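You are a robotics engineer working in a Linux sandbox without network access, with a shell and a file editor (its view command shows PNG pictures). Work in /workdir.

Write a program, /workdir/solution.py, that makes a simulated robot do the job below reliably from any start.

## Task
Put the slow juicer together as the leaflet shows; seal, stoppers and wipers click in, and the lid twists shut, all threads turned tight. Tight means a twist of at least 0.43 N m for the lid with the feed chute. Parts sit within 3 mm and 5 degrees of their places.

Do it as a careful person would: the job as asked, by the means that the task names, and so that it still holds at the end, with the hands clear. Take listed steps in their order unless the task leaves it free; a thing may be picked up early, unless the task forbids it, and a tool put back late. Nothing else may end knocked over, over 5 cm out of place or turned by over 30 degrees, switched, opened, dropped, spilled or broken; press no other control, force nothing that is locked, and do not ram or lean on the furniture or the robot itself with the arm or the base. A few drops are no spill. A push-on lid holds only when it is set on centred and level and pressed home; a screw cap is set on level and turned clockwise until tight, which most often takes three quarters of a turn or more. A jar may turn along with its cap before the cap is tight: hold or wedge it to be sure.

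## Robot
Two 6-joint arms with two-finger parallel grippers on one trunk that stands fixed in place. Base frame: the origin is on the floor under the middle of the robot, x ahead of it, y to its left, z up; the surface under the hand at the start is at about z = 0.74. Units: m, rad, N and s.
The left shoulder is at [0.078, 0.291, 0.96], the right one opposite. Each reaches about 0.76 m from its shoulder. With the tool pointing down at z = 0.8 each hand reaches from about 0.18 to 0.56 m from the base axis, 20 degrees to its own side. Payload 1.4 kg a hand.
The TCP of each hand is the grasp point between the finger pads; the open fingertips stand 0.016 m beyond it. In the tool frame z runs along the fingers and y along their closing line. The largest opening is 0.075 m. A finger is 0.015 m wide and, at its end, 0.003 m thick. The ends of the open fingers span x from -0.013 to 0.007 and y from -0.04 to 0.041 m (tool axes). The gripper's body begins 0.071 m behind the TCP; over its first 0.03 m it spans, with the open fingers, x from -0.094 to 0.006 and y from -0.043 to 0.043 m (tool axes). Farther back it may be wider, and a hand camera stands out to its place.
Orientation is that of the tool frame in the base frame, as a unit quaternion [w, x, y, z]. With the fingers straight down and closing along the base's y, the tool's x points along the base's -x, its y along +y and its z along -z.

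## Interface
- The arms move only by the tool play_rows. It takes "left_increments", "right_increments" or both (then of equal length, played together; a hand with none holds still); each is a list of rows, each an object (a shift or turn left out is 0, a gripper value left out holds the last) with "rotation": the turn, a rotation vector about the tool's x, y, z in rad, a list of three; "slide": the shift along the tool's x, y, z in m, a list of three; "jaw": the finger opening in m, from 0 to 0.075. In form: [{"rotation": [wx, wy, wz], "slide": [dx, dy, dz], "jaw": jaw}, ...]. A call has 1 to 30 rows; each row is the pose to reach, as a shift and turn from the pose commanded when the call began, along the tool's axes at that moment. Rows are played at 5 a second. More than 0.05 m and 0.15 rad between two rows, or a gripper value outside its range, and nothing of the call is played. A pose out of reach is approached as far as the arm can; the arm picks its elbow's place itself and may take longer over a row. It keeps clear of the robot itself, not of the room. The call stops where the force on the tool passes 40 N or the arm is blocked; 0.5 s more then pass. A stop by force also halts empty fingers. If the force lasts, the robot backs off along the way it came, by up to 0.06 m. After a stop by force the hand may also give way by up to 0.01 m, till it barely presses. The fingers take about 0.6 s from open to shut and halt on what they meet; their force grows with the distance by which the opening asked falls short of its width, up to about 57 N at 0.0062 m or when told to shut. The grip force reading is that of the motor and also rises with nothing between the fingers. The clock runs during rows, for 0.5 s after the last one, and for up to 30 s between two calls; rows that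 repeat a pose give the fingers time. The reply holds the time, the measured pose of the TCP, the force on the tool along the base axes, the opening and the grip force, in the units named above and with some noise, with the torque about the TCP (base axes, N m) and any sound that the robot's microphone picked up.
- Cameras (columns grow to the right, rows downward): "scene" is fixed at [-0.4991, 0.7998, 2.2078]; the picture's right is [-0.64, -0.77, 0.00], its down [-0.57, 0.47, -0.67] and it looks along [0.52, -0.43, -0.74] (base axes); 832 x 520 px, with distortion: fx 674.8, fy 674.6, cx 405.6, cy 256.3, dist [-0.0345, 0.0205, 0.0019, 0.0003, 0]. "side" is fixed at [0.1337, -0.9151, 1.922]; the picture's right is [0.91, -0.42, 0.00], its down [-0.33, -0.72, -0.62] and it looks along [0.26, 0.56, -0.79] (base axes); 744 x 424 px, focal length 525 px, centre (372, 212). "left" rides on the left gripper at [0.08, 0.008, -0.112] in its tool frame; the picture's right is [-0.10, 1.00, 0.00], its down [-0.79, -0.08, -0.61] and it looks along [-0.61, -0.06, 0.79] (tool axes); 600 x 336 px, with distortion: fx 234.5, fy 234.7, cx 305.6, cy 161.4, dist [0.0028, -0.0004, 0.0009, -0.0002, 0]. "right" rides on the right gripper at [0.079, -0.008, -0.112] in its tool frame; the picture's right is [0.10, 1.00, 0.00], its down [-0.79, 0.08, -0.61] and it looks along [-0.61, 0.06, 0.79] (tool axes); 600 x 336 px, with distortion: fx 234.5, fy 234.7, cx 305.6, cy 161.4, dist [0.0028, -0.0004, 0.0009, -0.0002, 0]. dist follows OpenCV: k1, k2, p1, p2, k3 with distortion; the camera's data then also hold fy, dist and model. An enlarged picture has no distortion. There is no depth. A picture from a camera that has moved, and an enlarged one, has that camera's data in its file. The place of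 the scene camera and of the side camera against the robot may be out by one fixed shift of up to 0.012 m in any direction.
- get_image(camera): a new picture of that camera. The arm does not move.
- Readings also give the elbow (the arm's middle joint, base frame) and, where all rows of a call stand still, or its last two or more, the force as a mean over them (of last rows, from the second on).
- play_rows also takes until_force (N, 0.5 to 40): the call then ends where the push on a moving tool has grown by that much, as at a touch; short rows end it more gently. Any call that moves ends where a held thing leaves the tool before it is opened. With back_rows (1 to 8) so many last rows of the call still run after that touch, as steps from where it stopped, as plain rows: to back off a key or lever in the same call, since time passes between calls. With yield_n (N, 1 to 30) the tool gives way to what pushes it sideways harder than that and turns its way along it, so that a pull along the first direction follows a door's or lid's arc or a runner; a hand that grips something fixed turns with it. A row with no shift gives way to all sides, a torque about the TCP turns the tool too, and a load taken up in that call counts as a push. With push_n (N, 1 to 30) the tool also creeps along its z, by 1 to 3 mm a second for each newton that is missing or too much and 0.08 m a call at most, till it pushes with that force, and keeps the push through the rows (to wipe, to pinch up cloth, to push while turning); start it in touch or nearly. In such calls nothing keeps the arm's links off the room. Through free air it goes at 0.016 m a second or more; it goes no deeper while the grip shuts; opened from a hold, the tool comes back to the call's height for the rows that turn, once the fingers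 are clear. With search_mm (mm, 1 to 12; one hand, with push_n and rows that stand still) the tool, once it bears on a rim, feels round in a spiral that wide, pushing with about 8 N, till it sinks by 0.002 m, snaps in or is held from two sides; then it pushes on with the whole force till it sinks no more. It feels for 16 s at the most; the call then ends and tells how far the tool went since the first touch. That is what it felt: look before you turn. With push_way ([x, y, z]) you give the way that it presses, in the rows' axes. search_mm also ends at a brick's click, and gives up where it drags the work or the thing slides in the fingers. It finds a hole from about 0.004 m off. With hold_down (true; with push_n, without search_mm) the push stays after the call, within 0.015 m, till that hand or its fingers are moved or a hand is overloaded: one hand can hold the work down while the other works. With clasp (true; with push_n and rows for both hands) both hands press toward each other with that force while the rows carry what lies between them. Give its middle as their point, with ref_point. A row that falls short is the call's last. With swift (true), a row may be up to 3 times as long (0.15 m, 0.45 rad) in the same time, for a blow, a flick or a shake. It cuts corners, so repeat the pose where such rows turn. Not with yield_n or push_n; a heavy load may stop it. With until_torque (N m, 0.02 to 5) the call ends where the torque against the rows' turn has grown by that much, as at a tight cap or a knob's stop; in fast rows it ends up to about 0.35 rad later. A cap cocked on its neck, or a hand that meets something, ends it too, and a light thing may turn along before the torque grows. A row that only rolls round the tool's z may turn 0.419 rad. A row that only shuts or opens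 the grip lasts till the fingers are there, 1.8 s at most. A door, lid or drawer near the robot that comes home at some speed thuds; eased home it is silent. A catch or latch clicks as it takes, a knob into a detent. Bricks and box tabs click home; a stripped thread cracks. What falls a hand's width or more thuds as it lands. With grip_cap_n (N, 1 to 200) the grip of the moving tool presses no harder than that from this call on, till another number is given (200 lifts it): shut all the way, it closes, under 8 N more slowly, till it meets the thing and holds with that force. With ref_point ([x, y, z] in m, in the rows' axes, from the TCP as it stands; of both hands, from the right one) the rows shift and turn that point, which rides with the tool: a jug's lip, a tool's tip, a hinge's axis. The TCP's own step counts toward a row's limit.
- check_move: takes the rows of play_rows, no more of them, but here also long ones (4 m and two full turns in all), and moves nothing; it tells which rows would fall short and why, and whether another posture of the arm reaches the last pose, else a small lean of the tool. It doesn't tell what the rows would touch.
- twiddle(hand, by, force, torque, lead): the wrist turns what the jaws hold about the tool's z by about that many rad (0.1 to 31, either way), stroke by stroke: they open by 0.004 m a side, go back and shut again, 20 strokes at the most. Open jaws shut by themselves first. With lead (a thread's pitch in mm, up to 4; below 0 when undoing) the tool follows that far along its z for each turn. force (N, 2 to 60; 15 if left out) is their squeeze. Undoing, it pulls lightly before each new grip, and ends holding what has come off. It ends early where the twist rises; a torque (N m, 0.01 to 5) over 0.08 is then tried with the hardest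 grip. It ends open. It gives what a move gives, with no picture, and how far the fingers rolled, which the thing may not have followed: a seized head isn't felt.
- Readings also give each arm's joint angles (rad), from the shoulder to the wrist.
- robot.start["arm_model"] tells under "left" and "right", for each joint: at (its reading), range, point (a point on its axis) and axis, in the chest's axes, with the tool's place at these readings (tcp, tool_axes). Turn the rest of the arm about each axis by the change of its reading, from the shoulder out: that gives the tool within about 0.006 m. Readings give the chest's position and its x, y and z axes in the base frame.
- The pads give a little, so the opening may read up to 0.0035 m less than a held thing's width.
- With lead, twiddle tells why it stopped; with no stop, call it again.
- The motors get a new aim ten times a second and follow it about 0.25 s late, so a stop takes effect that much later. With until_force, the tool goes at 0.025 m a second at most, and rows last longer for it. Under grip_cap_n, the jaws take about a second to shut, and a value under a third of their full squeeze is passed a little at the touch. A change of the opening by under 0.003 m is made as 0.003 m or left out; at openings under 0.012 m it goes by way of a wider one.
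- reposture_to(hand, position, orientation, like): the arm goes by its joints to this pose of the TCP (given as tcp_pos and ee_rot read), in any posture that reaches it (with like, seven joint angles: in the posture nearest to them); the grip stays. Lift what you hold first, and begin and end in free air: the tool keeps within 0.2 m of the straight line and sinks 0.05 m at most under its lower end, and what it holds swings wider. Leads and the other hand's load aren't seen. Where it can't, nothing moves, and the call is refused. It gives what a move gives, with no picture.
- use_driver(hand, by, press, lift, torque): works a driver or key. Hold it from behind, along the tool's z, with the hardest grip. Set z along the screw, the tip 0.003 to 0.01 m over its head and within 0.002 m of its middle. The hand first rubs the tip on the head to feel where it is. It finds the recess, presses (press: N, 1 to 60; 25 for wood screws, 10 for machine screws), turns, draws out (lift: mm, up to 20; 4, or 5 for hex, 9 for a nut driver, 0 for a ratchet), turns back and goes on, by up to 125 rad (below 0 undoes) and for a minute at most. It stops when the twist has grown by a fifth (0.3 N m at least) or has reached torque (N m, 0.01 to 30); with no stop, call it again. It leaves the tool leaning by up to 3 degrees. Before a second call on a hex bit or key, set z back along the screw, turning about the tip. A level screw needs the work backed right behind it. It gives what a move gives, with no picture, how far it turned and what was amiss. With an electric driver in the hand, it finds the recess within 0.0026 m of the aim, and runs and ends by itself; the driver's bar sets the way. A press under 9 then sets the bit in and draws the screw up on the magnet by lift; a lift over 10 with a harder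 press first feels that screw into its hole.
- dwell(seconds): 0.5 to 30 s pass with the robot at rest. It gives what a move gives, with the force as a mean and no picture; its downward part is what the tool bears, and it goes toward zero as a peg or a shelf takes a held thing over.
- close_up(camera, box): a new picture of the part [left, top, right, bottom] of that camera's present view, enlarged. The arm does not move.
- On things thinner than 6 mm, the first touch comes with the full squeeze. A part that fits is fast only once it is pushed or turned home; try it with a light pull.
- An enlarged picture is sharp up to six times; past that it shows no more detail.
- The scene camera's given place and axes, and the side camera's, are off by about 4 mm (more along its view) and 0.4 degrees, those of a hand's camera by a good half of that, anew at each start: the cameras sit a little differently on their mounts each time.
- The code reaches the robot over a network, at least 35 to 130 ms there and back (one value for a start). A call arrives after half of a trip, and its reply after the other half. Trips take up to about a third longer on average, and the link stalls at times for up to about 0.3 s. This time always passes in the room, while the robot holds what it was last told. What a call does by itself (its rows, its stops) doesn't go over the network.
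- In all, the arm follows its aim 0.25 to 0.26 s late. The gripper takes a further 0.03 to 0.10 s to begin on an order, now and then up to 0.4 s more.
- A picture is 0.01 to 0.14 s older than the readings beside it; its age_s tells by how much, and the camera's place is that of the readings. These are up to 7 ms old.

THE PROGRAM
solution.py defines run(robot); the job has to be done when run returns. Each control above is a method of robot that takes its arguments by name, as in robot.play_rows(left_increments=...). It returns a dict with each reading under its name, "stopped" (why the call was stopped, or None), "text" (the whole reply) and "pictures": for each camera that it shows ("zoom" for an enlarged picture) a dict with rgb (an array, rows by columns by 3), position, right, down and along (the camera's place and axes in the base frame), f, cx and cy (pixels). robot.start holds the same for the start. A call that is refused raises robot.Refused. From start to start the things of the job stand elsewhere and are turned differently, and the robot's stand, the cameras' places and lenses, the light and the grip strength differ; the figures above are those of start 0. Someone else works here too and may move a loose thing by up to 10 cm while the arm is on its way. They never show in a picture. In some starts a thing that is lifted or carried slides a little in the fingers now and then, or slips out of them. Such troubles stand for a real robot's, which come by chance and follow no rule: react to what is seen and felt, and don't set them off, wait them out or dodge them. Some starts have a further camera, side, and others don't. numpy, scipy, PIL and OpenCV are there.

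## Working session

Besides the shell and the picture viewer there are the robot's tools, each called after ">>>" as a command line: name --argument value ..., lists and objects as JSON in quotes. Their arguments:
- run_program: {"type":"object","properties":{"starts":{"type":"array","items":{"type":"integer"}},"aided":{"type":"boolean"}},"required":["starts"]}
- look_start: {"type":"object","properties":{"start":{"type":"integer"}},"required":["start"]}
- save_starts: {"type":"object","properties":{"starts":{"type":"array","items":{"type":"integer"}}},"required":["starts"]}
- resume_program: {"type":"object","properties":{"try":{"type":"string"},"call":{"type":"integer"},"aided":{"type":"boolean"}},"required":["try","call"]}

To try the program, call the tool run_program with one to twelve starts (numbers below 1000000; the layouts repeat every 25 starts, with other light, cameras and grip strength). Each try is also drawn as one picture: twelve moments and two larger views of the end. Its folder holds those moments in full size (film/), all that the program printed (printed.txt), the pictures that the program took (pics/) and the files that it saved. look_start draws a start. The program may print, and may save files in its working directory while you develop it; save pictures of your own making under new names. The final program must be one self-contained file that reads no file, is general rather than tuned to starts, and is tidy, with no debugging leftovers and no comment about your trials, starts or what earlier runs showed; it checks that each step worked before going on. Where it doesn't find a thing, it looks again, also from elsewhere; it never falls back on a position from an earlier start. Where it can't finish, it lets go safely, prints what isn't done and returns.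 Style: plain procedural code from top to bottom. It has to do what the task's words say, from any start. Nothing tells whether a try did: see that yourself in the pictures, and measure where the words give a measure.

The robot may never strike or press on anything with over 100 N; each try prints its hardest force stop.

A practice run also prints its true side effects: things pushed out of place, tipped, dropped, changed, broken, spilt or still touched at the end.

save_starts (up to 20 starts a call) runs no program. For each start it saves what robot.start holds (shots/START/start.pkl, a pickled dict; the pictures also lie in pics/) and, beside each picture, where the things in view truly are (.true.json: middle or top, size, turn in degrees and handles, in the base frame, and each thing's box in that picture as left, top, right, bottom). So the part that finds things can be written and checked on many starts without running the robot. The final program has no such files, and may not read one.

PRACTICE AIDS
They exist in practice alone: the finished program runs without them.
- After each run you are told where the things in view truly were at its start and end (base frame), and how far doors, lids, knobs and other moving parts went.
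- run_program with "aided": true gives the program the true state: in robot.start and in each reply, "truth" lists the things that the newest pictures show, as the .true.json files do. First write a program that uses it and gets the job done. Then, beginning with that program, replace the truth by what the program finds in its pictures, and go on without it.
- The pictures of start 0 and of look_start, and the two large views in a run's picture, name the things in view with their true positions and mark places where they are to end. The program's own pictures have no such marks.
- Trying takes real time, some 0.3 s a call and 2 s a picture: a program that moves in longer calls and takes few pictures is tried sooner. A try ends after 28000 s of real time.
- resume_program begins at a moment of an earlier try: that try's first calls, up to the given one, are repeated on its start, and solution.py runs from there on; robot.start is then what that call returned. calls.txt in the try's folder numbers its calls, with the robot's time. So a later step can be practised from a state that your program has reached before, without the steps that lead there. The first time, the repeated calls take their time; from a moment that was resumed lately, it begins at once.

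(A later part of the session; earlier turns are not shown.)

```bash
cd /workdir && cat src/40_plan* src/45_move*
```

```text
# ---------------------------------------------------------------- room to move, and ways to hold a part

# name -> what it goes on, its place there, and at what heights above that (mm) its way in begins,
# becomes narrow, and the part can be let go
SEATS = {
    'brush': ('base', (76, -52, 10), 30, 30, 0),
    'cup': ('base', (128, 0, 10), 4, 3.5, 0.5),
    'beaker': ('base', (-128, 0, 10), 4, 3.5, 0.5),
    'sieve': ('beaker', (0, 0, 75), 20, 6, 4),
    'drum': ('base', (0, 0, 140), 34, 13.7, 0),
    'seal': ('drum', (0, 0, 0.2), 76, 15, 4),
    'juice stopper': ('drum', (-96, 0, 34), 36, 12, 4),
    'pulp stopper': ('drum', (96, 0, 34), 36, 12, 4),
    'frame': ('drum', (0, 0, 15), 61, 61, 14),
    'wiper 1': ('frame', (53.2, 0, 5), 56, 37.4, 16),
    'wiper 2': ('frame', (-53.2, 0, 5), 56, 37.4, 16),
    'strainer': ('drum', (0, 0, 15), 61, 8, 3),
    'auger': ('drum', (0, 0, 25), 51, 9, 0),
    'lid': ('drum', (0, 0, 64), 12, 12, 6),
    'funnel': ('lid', (0, 0, 63), 12, 12, 0),
    'pusher': ('funnel', (0, 0, -46.8), 83, 61.8, 0),
}
HEADINGS = np.arange(0, 360, 10)
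ACROSS = [angle for angle in HEADINGS if abs(wrap(angle, 180)) <= 30]
# name -> faces to pinch: radius and height of their top edge, thickness, slope, depth of the grip, headings
PINCHES = {
    'brush': [(0, top, 11.8, 0, 16, np.roll(HEADINGS, -9)) for top in (60, 106)],
    'cup': [(36.6, 105, 2.5, 0, 20, HEADINGS)],
    'beaker': [(36.6, 95, 2.5, 0, 20, HEADINGS)],
    'sieve': [(36, 28.8, 10, 0, 10, HEADINGS)],
    'drum': [(62, 76, 4, 0, 22, HEADINGS)],
    'seal': [(0, 25, 42, 0, 8.5, HEADINGS)],
    'juice stopper': [(0, 25.7, 25, 0, 12, HEADINGS)],
    'pulp stopper': [(0, 25.7, 29.6, 0, 12, HEADINGS)],
    'frame': [(49.4, 45, 2.5, 0, 9, [a for a in HEADINGS if 40 <= a % 180 <= 140])],
    'wiper 1': [(0, 54, 4.4, 0, 14, (0, 180)), (0, 54, 11.6, 0, 14, (90, 270))],
    'strainer': [(45.4, 58, 4, 0, 9, HEADINGS)],
    'auger': [(0, 50, 15.6, 0, 14, HEADINGS)],
    'lid': [(0, 75, 44.8, 0, 35, HEADINGS)],
    'funnel': [(44.7, 36, 2.7, 41, 17, HEADINGS)],
    'pusher': [(0, 98, 27.8, 0, 14, HEADINGS)],
    'base': [(59.8, 150, 4.4, 3, 8.5, HEADINGS)],
}
PINCHES['wiper 2'] = PINCHES['wiper 1']
# after how many degrees a part looks as in the leaflet again (all others are round), and after how many it fits again
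LOOKS = {'brush': 360, 'drum': 360, 'frame': 180, 'wiper 1': 180, 'wiper 2': 180}
FITS = LOOKS | {'brush': 10}
LIE_DOWN = ('seal', 'juice stopper', 'pulp stopper', 'pusher')
FAR = 0.02
SPARE = 5 * MM
TRIED = []   # the grips of the present step: part, hand and tool pose
HAND_BALLS = np.array([(-44, 0, -170, 50), (-44, 0, -125, 50), (-44, 0, -85, 50), (40, 0, -125, 25), (85, 0, -120, 32)]) * MM


def thin_out(points, spacing):
    return points[np.unique((points / spacing).round(), axis=0, return_index=True)[1]]


def hand_cloud():
    """Points on the hand: place, the share of the opening that moves them, and the room that they want."""
    rows = []
    for side, part in FINGERS.items():
        points = np.vstack([skin(s, 2.5 * MM) for s in part['solids']])
        for chosen, spacing, room in ((points[:, 2] > -0.015, 4, 0), (points[:, 2] <= -0.015, 10, 2)):
            rows += [(*p, side / 2, room * MM) for p in thin_out(points[chosen], spacing * MM)]
    rows += [(*p, 0, 7 * MM) for part in (PALM, LENS) for p in thin_out(part['skin'], 0.022)]
    return np.array(rows)


CLOUD = hand_cloud()


def hand_points(opening):
    return CLOUD[:, :3] + np.outer(CLOUD[:, 3] * opening, Y)


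def make_grips(name, pinches):
    """The ways to hold a part, by kind and heading: tool poses in its frame, and each kind's thickness and tilt."""
    around = np.array([standing(None, angle * DEG) for angle in HEADINGS])
    found = []
    for radius, top, width, slope, depth, headings in pinches:
        pad = np.array([(x, 0, z) for z in np.arange(13.8, -40 if radius else 1, -1.5)
                        for x in np.arange(6.2, -18.7 + 0.93 * z if radius else -6, -1.5)]) * MM
        for tilt, flip in itertools.product(np.arange(-80, 81, 5) * DEG, (0, np.pi) if radius else (0,)):
            leaning = turn(-tilt * Y) @ np.diag([-1.0, 1, -1])
            face = pad @ leaning.T
            low = face[:, 2].min() + depth * MM
            tools = (around @ pose(turn(slope * DEG * Y), [radius * MM, 0, top * MM]) @ standing(None, np.pi / 2 + flip)
                     @ pose(leaning, [-face[face[:, 2] < low, 0].mean(), 0, -low]))
            points = apply(tools[HEADINGS == headings[0]][0], hand_points((width + 5) * MM))
            if (distance(PARTS[name], points) > CLOUD[:, 4] - 0.5 * MM).all():
                found.append((tools, np.isin(HEADINGS, headings), width * MM, tilt))
    return dict(zip(('tool', 'valid', 'width', 'tilt'), map(np.array, zip(*found))))


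GRIPS = {name: make_grips(name, pinches) for name, pinches in PINCHES.items()}
TOUCHES = {name: make_grips(name, [(0, top, opening, 0, 0.1, headings)]) for name, top, opening, headings in (
    ('seal', 25, 24, HEADINGS), ('juice stopper', 25.7, 0, HEADINGS), ('pulp stopper', 25.7, 0, HEADINGS),
    ('wiper 1', 54, 0, ACROSS), ('wiper 2', 54, 0, ACROSS))}


def gaps_to(part, m, points, room):
    """The gaps between points that want some room and a part at pose m, up to FAR."""
    p = apply(inverse(m), points)
    near = np.flatnonzero((np.abs(p - part['box'][0]) < part['box'][1] + FAR).all(1))
    gaps = np.full(len(points), FAR)
    gaps[near] = np.minimum(FAR, distance(part, p[near]) - room[near])
    return gaps


def held_by(hand):
    return next((name for name in PARTS if PARENT.get(name) == hand), None)


def other(hand):
    return HANDS[hand == 'left']


def obstacles(skip=()):
    """The parts that no hand holds, each with its pose; those to skip are left out with all that sits on them."""
    return [(PARTS[name], where(name)) for name in PLACE if name in PARTS and {*skip, *ARMS}.isdisjoint(chain(name))]


def whole_arm(hand, q):
    tool = tool_at(hand, q)
    return hand_solids(tool, OPENING[hand]) + [(LENS, tool)] + arm_solids(hand, q)


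def balls(hand, q):
    """Balls that wrap an arm from its elbow on, and its load: their middles and radii."""
    frames, load = links(hand, q), held_by(hand)
    on_tool = list(HAND_BALLS) + [(x, side * OPENING[hand] / 2, z, r) for side in (1, -1) for x, z, r in ((0, 0, 0.018), (-0.02, -0.04, 0.035))]
    on_tool += [(*apply(PLACE[load], pivot(load)), PARTS[load]['radius'])] if load else []
    centres = np.vstack([apply(frames[-1], np.array(on_tool)[:, :3]), np.linspace(frames[2][:3, 3], frames[3][:3, 3], 5)])
    return centres, np.r_[np.array(on_tool)[:, 3], [0.058] * 5]


def apart(hand, way, others):
    """The gap between the two arms at each of one arm's readings, with the other at any of its own."""
    centres, radii = map(np.concatenate, zip(*(balls(other(hand), q) for q in others)))
    own = [balls(hand, q) for q in way]
    return np.array([(norm(c[:, None] - centres) - r[:, None] - radii).min() for c, r in own])


def gaps_of(poses, points, room, things):
    """The least gap, at each of the poses, between points that ride on it and the things."""
    points = (points @ poses[:, :3, :3].transpose(0, 2, 1) + poses[:, None, :3, 3]).reshape(-1, 3)
    room = np.tile(room, len(poses))
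    centre, half = (points.max(0) + points.min(0)) / 2, np.ptp(points, axis=0) / 2
    gaps = np.minimum(FAR, points[:, 2] - room - TABLE)
    for part, m in things:
        if (np.abs(apply(m, part['middle']) - centre) < half + part['radius'] + FAR).all():
            gaps = np.minimum(gaps, gaps_to(part, m, points, room + 5 * MM * (part is TRUNK)))
    return gaps.reshape(len(poses), -1).min(1)


def clearance(tools, opening, things, load=None):
    """The least gap, at each pose, between the hand with its load and the things, the mats and the trunk."""
    points, room = hand_points(opening), CLOUD[:, 4]
    if load:
        carried = apply(PLACE[load], thin_out(PARTS[load]['skin'], 0.01))
        points, room = np.vstack([points, carried]), np.r_[room, np.zeros(len(carried))]
    return gaps_of(np.array(tools), points, room, things + [(TRUNK, np.eye(4))])


def arm_room(hand, way, things):
    """The least gap, at each reading, between the things and the arm from its elbow to the hand."""
    joints_at = np.array([[frame[:3, 3] for frame in links(hand, q)[2:5]] for q in way])
    points = np.concatenate([np.linspace(joints_at[:, 0], joints_at[:, 1], 7), joints_at[None, :, 2]])
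    gaps = [distance(part, apply(inverse(m), points.reshape(-1, 3))).reshape(8, -1).min(0) for part, m in things
            if apply(m, part['middle'])[2] + part['radius'] > points[..., 2].min() - 0.07]
    return np.min(gaps + [np.ones(len(way))], 0) - 0.05


def way_out(tools):
    """The direction in which open fingers leave a part: as nearly upward as their faces allow."""
    across = tools[..., :3, 1]
    return unit(Z - across * across[..., 2:])


def along(tools, direction, lengths):
    out = np.repeat(tools[..., None, :, :], len(lengths), -3)
    out[..., :3, 3] += np.asarray(direction)[..., None, :] * np.array(lengths)[:, None]
    return out


def effort(hand, ways, least=0.09):
    """How awkward each row of tool poses is for the arm; infinite where one is out of reach."""
    q = angles_for(hand, ways)
    margin = slack(q).min(-1)
    return np.where(margin > least, 0.06 / np.maximum(margin, least) + 0.25 * (q[..., 4] ** 2).max(-1), np.inf)


def grip_costs(name, m, rise):
    """The cost, for each hand, of each grip on a part at pose m that is to be lifted by rise."""
    grips = GRIPS[name]
    tools = m @ grips['tool']
    usable = grips['valid'] & (np.abs(tools[..., 2, 1]) < (0.75 if name == 'funnel' else 0.45))
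    tools = tools[usable]
    ways = np.concatenate([along(tools, way_out(tools), [0, 0.05]), along(tools, Z, [rise])], -3)
    costs = np.full((2, *usable.shape), np.inf)
    costs[:, usable] = [effort(hand, ways) + 0.3 * np.arccos(-tools[:, 2, 2].clip(-1, 1)) ** 2
                        + 3 * max(-SIDE[hand] * m[1, 3] - 0.1, 0) for hand in HANDS]
    return costs


def crowding(hand, tool, opening, things, least=0.7 * MM):
    """What the lack of room for the open hand costs."""
    gap = min(clearance(along(tool, way_out(tool), [0, 0.012, 0.03, 0.05]), opening, things).min(),
              arm_room(hand, [angles_for(hand, tool)], things)[0] - 0.01)
    return 2 * MM / max(gap, 0.5 * MM) - 2 * MM / FAR if gap > least else np.inf


def seat_of(name):
    parent, at, *_ = SEATS[name]
    return where(parent) @ pose(None, np.array(at) * MM)


def way_in(name):
    return np.array(SEATS[name][2:]) * MM


def rest_tilts(name):
    """The tilts at which a part can rest on a level top."""
    points = PARTS[name]['skin']
    side = np.c_[norm(points[:, :2]), points[:, 2] - points[:, 2].mean()]
    profile = np.vstack([side, side * [-1, 1]])
    hull = ConvexHull(profile)
    tilts = [np.arctan2(nr, -nz) for (nr, nz, _), ends in zip(hull.equations, hull.simplices)
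             if nr > -1e-6 and np.prod(profile[ends] @ [nz, -nr]) < -MM ** 2]
    return sorted(np.abs(tilts))


def rests(name):
    """The ways in which a part can rest on the table, the usual one first: for each, its turns about the upright."""
    if name in MATS:
        return [[turn(angle * DEG * Z) for angle in range(-16, 17, 4)]]
    if name == 'base':
        return [[turn(angle * DEG * Z) for angle in range(0, 360, 6)]]
    if name == 'brush':
        tilts = [turn(90 * DEG * Y) @ turn(roll * DEG * Z) for roll in (180, 90, -90, 0)]
    else:
        tilts = [turn(tilt * Y) for tilt in ((0, np.pi / 2) if 'wiper' in name else rest_tilts(name))]
    period = 360 if name == 'auger' else LOOKS.get(name, 1)
    return [[turn(angle * DEG * Z) @ tilt for angle in range(0, period if abs(tilt[2, 2]) > 0.99 else 360, 15)]
            for tilt in tilts]


def floor_under(points, margin=0.0):
    """The height of the table or mat under each point, with the mats made wider by a margin."""
    on_mat = [(np.abs(apply(inverse(where(name)), points)[..., :2]) < PARTS[name]['box'][1][:2] + margin).all(-1)
              for name in MATS if name in PLACE]
    return np.where(np.any([points[..., 0] < -np.inf] + on_mat, 0), MAT, TABLE)


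def resting(name, rotation, point):
    """The pose in which a part, so turned, rests with its middle over a point; the brush may lie on its rests."""
    m = pose(rotation, point - rotation @ pivot(name))
    points = apply(m, PARTS[name]['skin'])
    floor = floor_under(points) if name in SEATS else TABLE
    if name == 'brush' and 'right mat' in PLACE:
        stands = apply(where('right mat'), np.c_[STANDS['right mat'], [0, 0]] * MM)
        floor += 7 * MM * (norm((points[:, None] - stands)[..., :2]).min(0) < 0.01).all()
    return shifted(m, (floor - points[:, 2]).max() * Z)


def free_places(name, count):
    """Poses in which a part can be put down on or between the mats, clear of their edges and of all else."""
    points, things = thin_out(PARTS[name]['skin'], 0.012), obstacles([name, *MATS])
    tilts = [turns[0] for turns in rests(name)[:None if name in LIE_DOWN else 1] if turns[0][2, 2] > -0.2]
    found = []
    for _ in range(20 * count):
        spot = [apply(where(mat), DICE.uniform(-1, 1, 3) * [0.17, 0.14, 0]) for mat in MATS]
        rotation = turn(DICE.uniform(0, 2 * np.pi) * Z) @ DICE.choice(tilts)
        m = resting(name, rotation, spot[0] + (spot[1] - spot[0]) * DICE.choice([0, 1, DICE.random()]))
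        foot = apply(m, points[(points @ rotation[2]) < (points @ rotation[2]).min() + 0.009])
        if np.ptp([floor_under(foot, margin) for margin in (-0.015, 0.015)]) == 0 and all(
                gaps_to(part, at, apply(m, points), 0 * points[:, 0]).min() >= FAR for part, at in things):
            found.append(m)
        if len(found) == count:
            break
    return found


def cheapest_move(name, symmetry, places=()):
    """The first move of the cheapest chain that brings a part to its seat, by way of any of the places.

    Gives the chain's cost, the hand, the kind and heading of its grip, the part's next pose, and
    whether that is its seat.
    """
    grips, things = GRIPS[name], obstacles([name])
    top, _, low = way_in(name)
    poses = [where(name), shifted(seat_of(name), low * Z), *places]
    costs = np.array([grip_costs(name, m, top + 0.012 - low if k == 1 else 0.045) for k, m in enumerate(poses)])
    for tried, hand, tool in TRIED:
        gaps = norm((poses[0] @ grips['tool'] - tool)[..., :3, :].reshape(*grips['valid'].shape, -1) * ([1, 1, 1, 30] * 3))
        costs[0, HANDS.index(hand)] += (tried == name) * np.maximum(1 - gaps, 0)
    costs = costs.reshape(*costs.shape[:3], -1, symmetry.get(name, 10) // 10)
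    alike, checked = costs.min(3), set()
    while True:
        to_go, levels = np.where(np.arange(len(poses)) == 1, 0, np.inf), []
        for _ in range(3 if places else 1):
            setting = alike + to_go[:, None, None, None]
            moves = alike + setting.min(0) + 0.15 * grips['tilt'][:, None] ** 2 + 1
            levels.append((setting, moves))
            to_go = np.where(np.arange(len(poses)) == 1, 0, moves.min((1, 2, 3)))
        if np.isinf(to_go[0]):
            return np.inf, None
        at, holds = 0, []
        for setting, moves in levels[::-1]:
            if at != 1:
                hand, kind, k = np.unravel_index(np.argmin(moves[at]), moves.shape[1:])
                at, here = np.argmin(setting[:, hand, kind, k]), at
                holds += [(place, hand, kind, np.argmin(costs[place, hand, kind, :, k]), k) for place in (here, at)]
        tools = [grips['tool'][kind].reshape(*costs.shape[3:], 4, 4)[j, k] for _, _, kind, j, k in holds]
        if checked.issuperset(holds):
            (_, hand, kind, _, _), place = holds[0], holds[1][0]
            return to_go[0], dict(hand=HANDS[hand], grip=tools[0], width=grips['width'][kind], seat=place == 1,
                                  goal=poses[place] @ tools[1] @ inverse(tools[0]))
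        for hold, tool in zip(holds, tools):
            place, hand, kind, *_ = hold
            if hold not in checked:
                opening = grips['width'][kind] + 2 * (2 * MM if place == 1 else SPARE)
                costs[hold] += crowding(HANDS[hand], poses[place] @ tool, opening, things)
                alike[place] = costs[place].min(2)
                checked.add(hold)


def next_move(name):
    cost, move = cheapest_move(name, LOOKS)
    print('direct', name, cost)
    if cost > 3.5:
        cost, move = cheapest_move(name, FITS, free_places(name, 200) if name != 'brush' else ())
        print('via', name, cost, move and move['seat'])
    if not move:
        raise Setback(f'no grip brings the {name} to its place')
    return move

# ---------------------------------------------------------------- moving the arms

LINE = {}      # the robot, and its last reply
HEARD = []     # the sounds of each call
AIM = {}       # hand -> the joint angles last commanded
WANT = {}      # hand -> the readings that this aim is meant to bring about
TRIM = {}      # hand -> what the joints have been found to need beyond that
LOAD = {}      # hand -> the weight that it bears
ADRIFT = set()  # hands whose aim the robot has changed by itself
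STIFFNESS = np.array([80, 80, 80, 10, 10, 10])
SHAKE = np.array([0.5, 0.7, -0.7, 0.7, 0.7, 0.7]) * DEG
CALMING = [(-1) ** k * size for k, size in enumerate(np.linspace(1.5, 0.5, 8))] + [0]


class Setback(Exception):
    """A step did not go as planned."""


def call(control, **arguments):
    try:
        reply = LINE['reply'] = getattr(LINE['robot'], control)(**arguments)
    except LINE['robot'].Refused as refusal:
        raise Setback(f'the robot refused a move: {refusal}') from refusal
    HEARD.append(reply.get('heard') or '')
    for hand in HANDS:
        track(hand, joints(hand, read_pose(reply, hand)))
        OPENING[hand] = reply[hand + '_opening']
    return reply


def aim_for(hand, q, down=0.0, twist=0.0):
    """The command under which the soft joints stand at q, bear the hand's load, press down and twist clockwise."""
    return q + TRIM[hand] + np.array([0, 0, LOAD[hand] - down, 0, 0, -twist]) @ jacobian(hand, q) / STIFFNESS


def rows_for(hand, aims, **more):
    back = inverse(links(hand, AIM[hand])[-1])
    rows, last = [], np.zeros(3)
    for step in (back @ links(hand, q)[-1] for q in aims):
        short = turn_of(step)
        last = min(short, short - 2 * np.pi * unit(short), key=lambda vector: norm(vector - last))
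        rows.append({'slide': step[:3, 3].tolist(), 'rotation': last.tolist(), **more})
    return rows


def allowed(ways):
    """Whether the robot would take its hands along these readings without meeting itself."""
    rows = {hand + '_increments': rows_for(hand, way) for hand, way in ways.items()}
    return 'would meet' not in LINE['robot'].check_move(**rows)['text']


def play(aims, jaws=None, **options):
    """Send joint aims, a list for each hand. Tells whether they were played to their end."""
    count = max(map(len, aims.values()))
    for done in range(0, count, 24):
        rows = {}
        for hand, way in aims.items():
            way = [way[min(k, len(way) - 1)] for k in range(done, min(done + 24, count))]
            jaw = {'jaw': float(np.clip(jaws[hand], 0, WIDEST))} if jaws else {}
            rows[hand + '_increments'] = rows_for(hand, way, **jaw)
            AIM[hand] = way[-1]
            loosen(hand, 0.3, 0.08)
        reply = call('play_rows', **rows, **options)
        if reply['stopped'] or any('out of reach' in key for key in reply):
            for hand in aims:
                AIM[hand] = WANT[hand] = ANGLES[hand]
                TRIM[hand] = np.zeros(6)
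                ADRIFT.add(hand)
            return False
    return True


def renew_aim(hand):
    """Give the arm a known aim where it stands; for free air only."""
    m = links(hand, ANGLES[hand])[-1]
    q = joints(hand, m)
    call('reposture_to', hand=hand, position=m[:3, 3].tolist(),
         orientation=np.roll(Rotation.from_matrix(m[:3, :3]).as_quat(), 1).tolist(),
         like=LINE['reply'][hand + '_joint angles'])
    AIM[hand] = WANT[hand] = q
    ADRIFT.discard(hand)


def in_steps(hand, corners, stride=0.03):
    """Joint angles from the first corner through the others, so close that the tool's steps stay within stride."""
    way = []
    for a, b in zip(corners, corners[1:]):
        rates = [jacobian(hand, q) @ (b - a) for q in (a, (a + b) / 2, b)]
        count = int(max(max(norm(rate[:3]), 0.3 * norm(rate[3:])) for rate in rates) / stride) + 1
        way += list(np.linspace(a, b, count + 1)[1:])
    return way


def follow(ways, calm=False, tremble=0.0, down=(0,), twist=0.0, jaws=None, **options):
    """Lead the hands along lists of readings, pressing down with a force for each; the last force stays.

    Shaking frees the joints from their friction.
    """
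    aims = {}
    for hand, way in ways.items():
        rows = [aim_for(hand, q, down[min(k, len(down) - 1)], twist) for k, q in enumerate(way)]
        shaken = [row + tremble * (-1) ** (len(way) - k) * SHAKE for k, row in enumerate(rows)]
        aims[hand] = in_steps(hand, [AIM[hand], shaken[0]], 0.04) + shaken[1:]
        aims[hand] += [rows[-1] + size * SHAKE for size in (CALMING if calm else [0])]
        WANT[hand] = way[-1]
    return play(aims, jaws, **options)


def straight(hand, goal, stride=0.02):
    """Readings along a straight line to a pose."""
    start = tool_at(hand, WANT[hand])
    count = int(max(norm(goal[:3, 3] - start[:3, 3]), 0.25 * norm(turn_of(goal @ inverse(start)))) / stride) + 1
    way = angles_for(hand, np.array([between(start, goal, (k + 1) / count) for k in range(count)]))
    if slack(way).min() < 0.02:
        raise Setback(f'the {hand} hand cannot reach that far')
    return list(way)


def glide(goals, stride=0.02, **options):
    if not follow({hand: straight(hand, goal, stride) for hand, goal in goals.items()}, **options):
        raise Setback('a hand was stopped')


def settle(goals, stride=0.012):
    """Glide through free air, come to rest, and learn from what the joints still miss."""
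    glide(goals, stride, tremble=0.7, calm=True)
    for hand in goals:
        miss = WANT[hand] - ANGLES[hand]
        print('    settle',hand,miss/DEG,(jacobian(hand,ANGLES[hand])[:3]@miss/MM).round(1))
        TRIM[hand] = np.clip(TRIM[hand] + miss - np.clip(0.7 * miss, -0.3 * DEG, 0.3 * DEG), -3 * DEG, 3 * DEG)


def set_jaws(jaws, **options):
    return play({hand: [AIM[hand]] for hand in jaws}, jaws, **options)


def raised(hand, q, height):
    """Readings that hold the hand higher up: straight above if the arm can do that, else by a swing."""
    above = angles_for(hand, shifted(tool_at(hand, q), height * Z))
    return above if slack(above) > 0.06 else q + np.array([0, -2, 0, 1, 0, 0]) * height


def route(hand, end):
    """Readings from the present ones to end that keep the arm and its load clear of everything."""
    start, load, things = WANT[hand], held_by(hand), obstacles()
    detours = [[]] + [[raised(hand, start, a), raised(hand, end, b)]
                      for a, b in sorted(itertools.product((0, 0.06, 0.12, 0.2, 0.3), repeat=2), key=sum)[1:]]
    for size in np.linspace(0.1, 0.5, 60):
        a, b = (raised(hand, q, 0.2 * DICE.random()) for q in (start, end))
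        detours.append([a, (a + b) / 2 + [0, -0.3, 0, 0.15, 0, 0] + size * DICE.normal(size=6), b])
    best = -np.inf, None
    for corners in detours:
        if corners and slack(np.array(corners)).min() < min(0.06, slack(start), slack(end)):
            continue
        way = np.array([start] + in_steps(hand, [start, *corners, end]))
        tools = np.array([tool_at(hand, q) for q in way])
        length = np.r_[0, np.cumsum(norm(np.diff(tools[:, :3, 3], axis=0)))]
        gaps = np.array([clearance(tools, OPENING[hand], things, load), arm_room(hand, way, things),
                         apart(hand, way, [WANT[other(hand)]]) - 0.03])
        ends = np.minimum(gaps[:, :1] + 0.1 * length, gaps[:, -1:] + 0.1 * (length[-1] - length))
        spare = min((gaps - np.minimum(ends - MM, 0.9 * FAR)).min(), 0)
        if (spare > best[0] and (gaps > np.minimum(ends - 4 * MM, 6 * MM)).all()
                and allowed({hand: way[::-1][::len(way) // 25 + 1][::-1]})):
            narrow = np.minimum(gaps[0, 1:], gaps[0, :-1]) < 0.015
            best = spare, [q for a, b, slow in zip(way, way[1:], narrow) for q in np.linspace(a, b, 2 + 2 * slow)[1:]]
        if best[0] == 0:
            break
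    return best[1]


def travel(hand, goal, needed=True):
    """Take a hand to a pose round all that is in the way. Tells whether there was a way."""
    if hand in ADRIFT:
        renew_aim(hand)
    way = route(hand, angles_for(hand, goal))
    if needed and not way and travel(other(hand), resting_pose(other(hand), 0.3), False):
        way = route(hand, angles_for(hand, goal))
    if way:
        TRIM[hand] = np.zeros(6)
        if not follow({hand: way}):
            raise Setback(f'the {hand} hand was stopped on its way')
    elif needed:
        raise Setback(f'there is no free way for the {hand} hand')
    return bool(way)


def hovering(hand, x, y, z, outward, tilt):
    """A pose with the fingers down and tilted ahead; y and the turn outward count toward the hand's own side."""
    rotation = turn(SIDE[hand] * outward * DEG * Z) @ turn(-tilt * DEG * Y) @ np.diag([-1.0, 1, -1])
    return pose(rotation, [x, SIDE[hand] * y, z])


def resting_pose(hand, aside=0.0):
    """A pose over the hand's own mat, or swung aside from there by some length."""
    return turned(hovering(hand, 0.34, 0.33, 1.0, 0, 15), aside / 0.28 * SIDE[hand] * Z, shoulder(hand))


def go_home(*hands):
    for hand in hands:
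        if norm(where(hand)[:3, 3] - resting_pose(hand)[:3, 3]) > 0.03:
            travel(hand, resting_pose(hand))
```

```bash
cd /workdir && cat src/60_hold* src/65_base* src/70_seat*
```

```text
# ---------------------------------------------------------------- taking hold

SQUEEZE = {'seal': 6, 'juice stopper': 15, 'pulp stopper': 15}
WEIGHTS = {'drum': 2.5, 'lid': 1.5, 'cup': 1.0, 'beaker': 1.0, 'auger': 1.0}
OVER_ALL = 0.885   # fingers at this height are above all loose parts
EMPTY = 0.6 * MM


def eyes(hand):
    return [hand + ' camera']


def near(name, point, radius):
    points = apply(where(name), PARTS[name]['skin'])
    return points[norm(points - point) < radius]


def off_target(hand, goal, point=None):
    """How far a point that rides with the hand is from where it would be with the hand at goal."""
    point = where(hand)[:3, 3] if point is None else point
    return apply(goal @ inverse(where(hand)), point) - point


def backed_off(tool, height):
    return shifted(tool, height * way_out(tool))


def reach_for(name, grips, opening):
    """Bring fingers round a part; grips give each hand's pose in the part's frame."""
    def goals(height):
        return {hand: backed_off(where(name) @ grip, height) for hand, grip in grips.items()}

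    def inspect():
        views = [(shoot_at(hand + ' camera', name, near(name, m[:3, 3], 0.125)), name) for hand, m in goals(0).items()]
        allow_jolt(views, name, (5, 5, 0.5), (1.5, 1.5, 8))
        if missing(measure(views)[name]) or norm(middle(name) - before) > 0.015:
            raise Setback(f'the {name} is not where it was')

    def miss(height):
        return max(norm(off_target(hand, m)) for hand, m in goals(height).items())

    before = middle(name)
    beside = {hand: shifted(m, 0.3 * (len(grips) - 1) * (m[:3, 3] - before) * [1, 1, 0]) for hand, m in goals(0.05).items()}
    for hand, m in beside.items():
        above = shifted(m, max(OVER_ALL - m[2, 3], 0) * Z)
        travel(hand, above if slack(angles_for(hand, above)) > 0.06 else m)
    set_jaws(dict.fromkeys(grips, opening))
    check_table(grips)
    for hand, m in beside.items():
        travel(hand, m)
    loosen(name, (1, 1, 0.3), (0.3, 0.3, 4 if 'wiper' in name else 1))
    inspect()
    for _ in range(3):
        settle(goals(0.026))
        inspect()
        print('above',miss(0.026)/MM)
        if miss(0.026) < 2 * MM:
            break
    for _ in range(3):
        settle(goals(0), 0.007)
        print('at',miss(0)/MM)
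        if miss(0) < 1.5 * MM:
            break


def withdraw(hands, height=0.045):
    follow({hand: straight(hand, backed_off(tool_at(hand, WANT[hand]), height), 0.009) for hand in hands}, tremble=0.7)


def slide_in(hand):
    """By how much a held part may have slid in the fingers."""
    return (4, 0.5, 4), (2, 10, 2), where(hand)


def pick(hand, name, grip, width):
    """Take a part up, and see how it sits in the fingers."""
    TRIED.append((name, hand, where(name) @ grip))
    reach_for(name, {hand: grip}, width + 2 * SPARE)
    set_jaws({hand: 0.0}, grip_cap_n=SQUEEZE.get(name, 200))
    print('width', width / MM, OPENING[hand] / MM, LINE['reply'][hand + '_gripper_force'])
    if not max(width - 6 * MM, EMPTY) < OPENING[hand] < width + 3 * MM:
        raise Setback(f'the fingers did not get hold of the {name}')
    attach(name, hand)
    loosen(name, (0.8, 2, 0.8), 2.5, where(hand))
    LOAD[hand] = WEIGHTS.get(name, 0.3)
    loosen(hand, 0.3 * LOAD[hand], 0.1 * LOAD[hand])
    glide({hand: shifted(tool_at(hand, WANT[hand]), 0.045 * Z)}, 0.008, tremble=0.5)
    if missing(look([name], eyes(hand), jolt=slide_in(hand))) or OPENING[hand] < EMPTY:
        raise Setback(f'the {name} did not come up with the hand')


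def let_go(hand, spare=3 * MM):
    """Open the fingers a little, and leave the part."""
    name = held_by(hand)
    attach(name, None)
    LOAD[hand] = 0.0
    follow({hand: [WANT[hand]] * 4}, jaws={hand: OPENING[hand] + 2 * spare})
    withdraw([hand])


def set_down(hand, name, m):
    """Put a part down at a free place, and see how it has come to rest."""
    travel(hand, shifted(m, 0.04 * Z) @ inverse(PLACE[name]))
    loosen(name, 0.5, 1)
    if missing(look([name], eyes(hand), jolt=slide_in(hand))):
        raise Setback(f'the {name} has slipped in the fingers')
    settle({hand: shifted(m, 4 * MM * Z) @ inverse(PLACE[name])})
    glide({hand: shifted(m, -1.5 * MM * Z) @ inverse(PLACE[name])}, 0.0015, tremble=0.5)
    let_go(hand, SPARE)
    assume(name, m, (3, 3, 1), (5, 5, 10))
    if missing(look([name], eyes(hand))):
        raise Setback(f'the {name} did not stay as it was put down')
    go_home(hand)


def put_aside(hand):
    """Put the held part down at the free place that suits its grip best."""
    name, things = held_by(hand), obstacles()
    places = free_places(name, 100)
    tools = np.reshape(places, (-1, 4, 4)) @ inverse(PLACE[name])
    costs = effort(hand, along(tools, Z, [0, 0.05])) + 3 * np.maximum(0.15 - SIDE[hand] * tools[:, 1, 3], 0)
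    for k in np.argsort(costs):
        if costs[k] < np.inf and crowding(hand, tools[k], OPENING[hand] + 2 * SPARE, things) < 0.3:
            return set_down(hand, name, places[k])
    raise Setback(f'there is no room to put the {name} down')


def review_grip(hand):
    """Find out whether a part is still in the fingers, and how it hangs there."""
    name = held_by(hand)
    if OPENING[hand] < EMPTY:
        LOAD[hand] = 0.0
        return attach(name, None)
    tool, m = where(hand), where(name)
    reach = norm(middle(name) - tool[:3, 3]) + PARTS[name]['radius']
    shots = list(filter(None, (shoot(camera, tool[None, :3, 3], reach) for camera in eyes(hand) + fixed_cameras())))
    offers = []
    for angle in (0, *range(-90, 91, 15)) * (not squashed(name)):
        prior = turned(m, angle * DEG * tool[:3, 1], tool[:3, 3]), (5, 1, 5), (3, 8, 3), tool
        assume(name, *prior)
        merit, result = appraise(name, shots)
        offers.append((merit - 0.0005 * abs(angle), result, prior))
    if offers:
        print('review', np.array([o[0] for o in offers]))
        _, result, prior = max(offers, key=first)
        assume(name, *prior)
        accept(*result['equations'])

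# ---------------------------------------------------------------- step 1: the base

BASE_LIFT = 0.016


def base_course():
    """Poses of the base, clear of the parts, from where it stands to the front of the gap between the mats."""
    left, right = (apply(where(hand + ' mat'), [-0.15, -0.155 * SIDE[hand], 0]) for hand in HANDS)
    ideal = np.array([max(left[0], 0.3), (left[1] + right[1]) / 2 + 0.006, -np.pi / 2])
    step = np.array([0.01, 0.01, 10 * DEG])
    cells = np.moveaxis(np.mgrid[-2:36, -16:17, -27:28], 0, -1) * step
    edge = [(0.155, y) for y in np.arange(-0.4, 0.4, 0.01)]
    for part, m in obstacles(['base', *MATS]):
        points = apply(m, part['skin'])[:, :2]
        edge += list(thin_out(points[ConvexHull(points).vertices], 0.008))
    gaps = np.zeros(cells.shape[:3])
    for k in range(cells.shape[2]):
        local = (np.array(edge) - (ideal + cells[:, :, k])[..., None, :2]) @ turn((ideal + cells[0, 0, k])[2] * Z)[:2, :2]
        gaps[:, :, k] = norm(np.maximum(np.abs(local) - PARTS['base']['box'][1][:2], 0)).min(-1)
    m = where('base')
    start = np.r_[m[:2, 3] - ideal[:2], wrap(heading(m[:3, 0]) - ideal[2])]
    toll = 1 + (0.02 / np.maximum(gaps, MM)) ** 2 + (np.maximum(cells[..., 0] + ideal[0] - 0.42, 0) / 0.07) ** 2
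    on_mat = np.maximum(np.abs(cells[..., 1]) - (left[1] - right[1] - 0.354) / 2, 0)
    cost = np.abs(cells) @ [20, 10, 5] + 30 * on_mat + 100 * np.maximum(0.025 - gaps, 0) + 100 * (gaps < 5 * MM)
    moves = np.array([move for move in itertools.product((-1, 0, 1), repeat=3) if any(move)])
    choice = np.full(cost.shape, -1)
    for _ in range(60):
        padded = np.pad(cost, 1, constant_values=np.inf)
        for k, (a, b, c) in enumerate(moves + 1):
            offer = padded[a:, b:, c:][tuple(map(slice, cost.shape))] + toll * norm(moves[k] * [0.01, 0.01, 0.02])
            choice[offer < cost] = k
            cost = np.minimum(cost, offer)
    cell = np.array(np.unravel_index(np.argmin(norm((cells - start) / step)), cost.shape))
    course = [start, start]
    while choice[tuple(cell)] >= 0:
        cell = cell + moves[choice[tuple(cell)]]
        course.append(cells[tuple(cell)])
    course = np.array(course + [cells[tuple(cell)]] * 2) + ideal
    return np.array([standing([x, y, TABLE], yaw) for x, y, yaw in (course[:-1] + course[1:]) / 2])


def base_grips(course):
    """Grips on opposite points of the rim that follow the course farthest, and how many of its poses that is."""
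    grips, things, half = GRIPS['base'], obstacles(), len(HEADINGS) // 2
    tools = dict(zip(HANDS, (grips['tool'], np.roll(grips['tool'], -half, 1))))
    costs = {hand: np.maximum.accumulate(effort(hand, along(course @ tools[hand][:, :, None], Z, [0, 0.06])), -1)
             + 1.5 * grips['tilt'][:, None, None] ** 2 for hand in HANDS}
    left, right = (np.array([apply(m, HAND_BALLS[:, :3]) for m in tools[hand][:, 0]]) for hand in HANDS)
    gaps = (norm(left[:, None, :, None] - right[:, None]) - HAND_BALLS[:, 3:] - HAND_BALLS[:, 3]).min((2, 3))
    closeness = np.where(gaps > 0.03, 90 * np.maximum(0.045 - gaps, 0), np.inf)[:, :, None, None]
    progress = 0.7 * np.arange(len(course)) + 4 * (np.arange(len(course)) >= len(course) - 2)
    total = costs['left'][:, None] + costs['right'] + closeness - progress
    for _ in range(300):
        i, j, k, last = np.unravel_index(np.argmin(total), total.shape)
        if np.isinf(total[i, j, k, last]):
            break
        chosen = {'left': tools['left'][i, k], 'right': tools['right'][j, k]}
        if clearance([where('base') @ chosen['left']], 0.015, things) < 0.5 * MM:
            total[i, :, k] = np.inf
        elif clearance([where('base') @ chosen['right']], 0.015, things) < 0.5 * MM:
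            total[:, j, k] = np.inf
        elif allowed({hand: [aim_for(hand, angles_for(hand, m @ shifted(grip, -0.1 * grip[:3, 3] * [1, 1, 0])), -load)
                             for m in course[[0, last // 2, last]] for load in (0, 15)] for hand, grip in chosen.items()}):
            print('grips',gaps[i,j],grips['tilt'][[i,j]]/DEG)
            return chosen, last + 1
        else:
            total[max(i - 4, 0):i + 5, max(j - 4, 0):j + 5, k, max(last - 2, 0):] = np.inf
    raise Setback('the two hands find no hold on the base')


def carry_base(course):
    """Lift the base a little with both hands, lead it along the course, and set it down."""
    grips = {hand: inverse(where('base')) @ where(hand) for hand in HANDS}

    def lead(poses, height, **options):
        ways = {hand: list(angles_for(hand, pose(None, height * Z) @ np.array(poses) @ grips[hand])) for hand in HANDS}
        if not follow(ways, **options):
            raise Setback('the hands were stopped with the base')

    def heights(m):
        return np.array([(where(hand) - m @ grips[hand])[2, 3] for hand in HANDS])

    def bear(m):
        for _ in range(6):
            lead([m], BASE_LIFT, calm=True)
            short = BASE_LIFT - heights(m)
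            print('bear',short/MM,LOAD)
            if np.abs(short).max() < 4 * MM:
                return
            for hand, lack in zip(HANDS, short):
                LOAD[hand] = min(LOAD[hand] + 250 * lack, 22)

    def reached():
        m = between(*(where(hand) @ inverse(grips[hand]) for hand in HANDS), 0.5)
        return standing([*m[:2, 3], 0], heading(m[:3, 0]) - heading(start[:3, 0])) @ pose(start[:3, :3], start[2, 3] * Z)

    start = where('base')
    course = [shifted(m, (start[2, 3] - TABLE) * Z) for m in course]
    fine = [between(a, b, share) for a, b in zip([start] + course, course) for share in (0.5, 1)]
    LOAD.update(dict.fromkeys(HANDS, 12.5))
    try:
        bear(start)
        for k in range(0, len(fine), 12):
            lead(fine[k:k + 12], BASE_LIFT, tremble=0.7)
            print('carry',heights(fine[k:k + 12][-1])/MM,[off_target(h,shifted(fine[k:k + 12][-1],BASE_LIFT*Z)@grips[h])/MM for h in HANDS],OPENING)
            if min(OPENING.values()) < EMPTY:
                raise Setback('the base has slipped from a hand')
    finally:
        end = reached()
        lead([shifted(end, height * Z) for height in np.linspace(heights(end).min(), -0.008, 8)], 0, tremble=0.7)
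        for share in (0.5, 0):
            for hand in HANDS:
                LOAD[hand] *= share
            lead([end], 0)
        put('base', reached())
        loosen('base', (3, 3, 2), (1, 1, 2))


def place_base():
    """Bring the base, in one or more strokes, to where both hands can work on it."""
    set_jaws(dict.fromkeys(HANDS, 0.015))
    for _ in range(6):
        course = base_course()
        if len(course) < 6:
            return go_home(*HANDS)
        grips, count = base_grips(course)
        print('stroke',count,len(course),course[count-1][:2,3],heading(course[count-1][:3,0])/DEG)
        reach_for('base', grips, 0.015)
        set_jaws(dict.fromkeys(HANDS, 0.0), grip_cap_n=200)
        print('base width',OPENING)
        if not all(EMPTY < OPENING[hand] < 8 * MM for hand in HANDS):
            raise Setback('the fingers did not get hold of the base')
        carry_base(course[:count])
        set_jaws(dict.fromkeys(HANDS, 0.015))
        withdraw(HANDS)
        if missing(look(['base'], fixed_cameras() + eyes('left') + eyes('right'), jolt=((10, 10, 1), (1, 1, 6)))):
            raise Setback('the base is not where it was put')
    raise Setback('the base does not get to its place')

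# ---------------------------------------------------------------- setting a part in its place

RISE = {'seal': 1.5, 'juice stopper': 1.5, 'pulp stopper': 1.5, 'wiper 1': 1.5, 'wiper 2': 1.5, 'lid': 4}


def on_seat(name):
    return inverse(seat_of(name)) @ where(name)


def height_of(name):
    """How far the highest point of a part's foot is above its seat."""
    points = PARTS[name]['skin']
    return apply(on_seat(name), points[points[:, 2] < 0.5 * MM])[:, 2].max()


def over_seat(name, yaw, height, aside=0.0):
    """The pose of the hand that holds a part at some height above its seat."""
    return shifted(seat_of(name) @ standing(height * Z, yaw), aside) @ inverse(PLACE[name])


def watch(hand, name, tools):
    """Bring a hand's camera to where it sees a seat from another side than the working hand at these poses."""
    worker = other(hand)
    top, gate, _ = way_in(name)
    points = apply(seat_of(name), np.vstack([thin_out(PARTS[name]['skin'], 0.015) + height * Z for height in (gate, top)]))
    ray = unit(apply(tools[0], PLACE[worker + ' camera'][:3, 3]) - points.mean(0))
    if not aim_camera(hand, points, ray, [angles_for(worker, tool) for tool in tools]):
        go_home(hand)


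def look_in(name, cameras, jolt=None):
    """Measure a part together with what it goes on."""
    parent = SEATS[name][0]
    mouth = apply(seat_of(name), way_in(name)[1] * Z)
    points = np.vstack([apply(where(name), PARTS[name]['skin']), near(parent, mouth, 0.04), mouth])
    return look([name, parent], cameras, points, jolt)


def best_yaw(hand, name):
    """The turn in its seat to which the hand can best bring the held part; rather that of the leaflet."""
    top, _, low = way_in(name)
    yaws = np.arange(0, 360, FITS.get(name, 10))
    tools = np.array([over_seat(name, yaw * DEG, low) for yaw in yaws])
    ways = np.concatenate([along(tools, way_out(tools), [0, 0.05]), along(tools, Z, [top + 0.012 - low])], -3)
    costs = effort(hand, ways, 0.03) + 1.5 * (yaws % LOOKS.get(name, 10) > 0)
    for k in np.flatnonzero(costs < np.inf):
        costs[k] += crowding(hand, tools[k], OPENING[hand] + 4 * MM, obstacles(), -1.5 * MM)
    if costs.min() == np.inf:
        raise Setback(f'the {name} cannot be brought to its place in this grip')
    return yaws[np.argmin(costs)] * DEG


def lower(hand, name, yaw, aside, heights, forces):
    """Lead the held part through some heights over its seat, shaking so that an edge can slip in. Gives its height."""
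    way = angles_for(hand, np.array([over_seat(name, yaw, height, aside) for height in heights]))
    if not follow({hand: list(way)}, tremble=0.7, down=forces):
        raise Setback(f'the {name} met something')
    print('  peck', forces[-1], (aside / MM)[:2], 'h', round(height_of(name) / MM, 1), 'off', on_seat(name)[:2, 3] / MM, 'rot', turn_of(on_seat(name) @ standing(None, -yaw)) / DEG)
    return height_of(name)


def sink(hand, name, yaw, aside):
    """Follow a part that has entered its way in, never pushing far ahead of it. Gives the height that it reaches."""
    _, gate, low = way_in(name)
    height, stalls = height_of(name), 0
    while height >= low + 1.5 * MM and stalls < 2:
        before, end = height, max(height - np.clip(gate - height, 3 * MM, 14 * MM), low)
        heights = [*np.linspace(before, end, int((before - end) / (4 * MM)) + 2), end, end]
        height = lower(hand, name, yaw, aside, heights, [1.5 + 2 * stalls])
        stalls = stalls + 1 if height > before - MM else 0
    return height


def insert(hand, name):
    """Bring the held part into its seat, so far that it can be let go."""
    def measure_grip(cameras):
        if missing(look_in(name, cameras, slide_in(hand))) or OPENING[hand] < EMPTY:
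            raise Setback(f'the {name} has slipped in the fingers')

    top, gate, low = way_in(name)
    yaw, cameras = best_yaw(hand, name), eyes(hand) + eyes(other(hand))
    travel(hand, over_seat(name, yaw, top + 0.012))
    watch(other(hand), name, [over_seat(name, yaw, height) for height in (gate, low, top + 0.03)])
    check_table([other(hand)], ['base'])
    loosen(name, 0.5, 1)
    measure_grip(cameras + fixed_cameras())
    drift, ledge = np.zeros(3), gate
    for k in range(30):
        if k % 4 == 0:
            if k:
                loosen(SEATS[name][0], (0.4, 0.4, 0), (0, 0, 2 if 'wiper' in name else 0.2))
            for _ in range(2):
                settle({hand: over_seat(name, yaw, ledge + 3 * MM)})
                loosen(name, 0.15, 0.3)
                measure_grip(cameras)
                print('  gate h', round(height_of(name) / MM, 1), 'off', on_seat(name)[:2, 3] / MM, 'rot', turn_of(on_seat(name) @ standing(None, -yaw)) / DEG, 'sd', unsure(name, SEATS[name][0]) / MM)
                if norm(on_seat(name)[:2, 3]) < 1.2 * MM:
                    break
        spot = 0.35 * MM * np.sqrt(max(k - 1, 0)) * flat(2.4 * k)
        aside = spot - drift
        heights = ledge + np.array([3, 3, 3, 1, -1, -1, -1, -1, -1, -1]) * MM
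        height = lower(hand, name, yaw, aside, heights, [0] * 5 + [0.7, 1.4, 2])
        drift = drift + 0.5 * ((where(name) - seat_of(name))[:3, 3] - spot) * [1, 1, 0]
        if height < ledge - 1.5 * MM:
            height = sink(hand, name, yaw, aside)
        if height < low + 1.5 * MM:
            return
        if height < ledge - 5 * MM:
            ledge = height
    raise Setback(f'the {name} does not go in')


def seated(name, rise):
    """Whether a part is taken to be in its seat, or by no more than rise above it."""
    m, slim = on_seat(name), 1.4 if 'wiper' in name else 1
    return norm(m[:2, 3]) < 3.5 * MM * slim and -3.5 * MM < m[2, 3] < 3 * MM + rise and m[2, 2] > np.cos(4.5 * DEG * slim)


def check_seat(name, rise):
    """See that a part sits in its place, in doubt also from elsewhere. If it doesn't, it counts as loose again."""
    points = apply(seat_of(name), thin_out(PARTS[name]['skin'], 0.015))
    for hand in (None, *HANDS):
        if hand:
            aim_camera(hand, points, unit(where(hand + ' camera')[:3, 3] - points.mean(0)), skip=[name])
            loosen(name, 2, 2)
        support = look_in(name, eyes('left') + eyes('right') + fixed_cameras() * bool(hand), (4, 6))
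        print('SET', name, on_seat(name)[:3, 3] / MM, round(angle_between(Z, on_seat(name)[:3, 2]) / DEG, 1), support, seated(name, rise))
        if not missing(support) and seated(name, rise):
            return
    attach(name, None)
    raise Setback(f'the {name} does not sit in its place')


def take_as_seated(name):
    assume(name, seat_of(name) @ standing(None, heading(on_seat(name)[:3, 0])), 0.4, (0.4, 0.4, 1.5))


def fetch(name):
    """Get a part into a hand that can bring it to its seat, if need be by way of other places."""
    for _ in range(4):
        move = next_move(name)
        print('PART', name, move['hand'], 'seat', move['seat'], 'tilts', np.array([angle_between(-Z, (m @ move['grip'])[:3, 2]) // DEG for m in (where(name), move['goal'])]), move['goal'][:3, 3], move['goal'][:3, 2])
        pick(move['hand'], name, move['grip'], move['width'])
        if move['seat']:
            return
        set_down(move['hand'], name, move['goal'])
    raise Setback(f'the {name} does not come to lie well')


def set_in(name):
    """Set a part in its place; what has to be pressed or twisted home stays a little above it."""
    rise = RISE.get(name, 0) * MM
    if name not in PARENT:
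        fetch(name)
    hand = PARENT[name]
    if hand in HANDS:
        insert(hand, name)
        let_go(hand)
        put(name, shifted(where(name), -max(on_seat(name)[2, 3] - rise, 0) * Z))
        attach(name, SEATS[name][0])
        loosen(name, (1, 1, 2), 1.5)
    check_seat(name, rise)
    if name not in RISE:
        take_as_seated(name)
    go_home(*sorted(HANDS, key=lambda each: each != hand))
```

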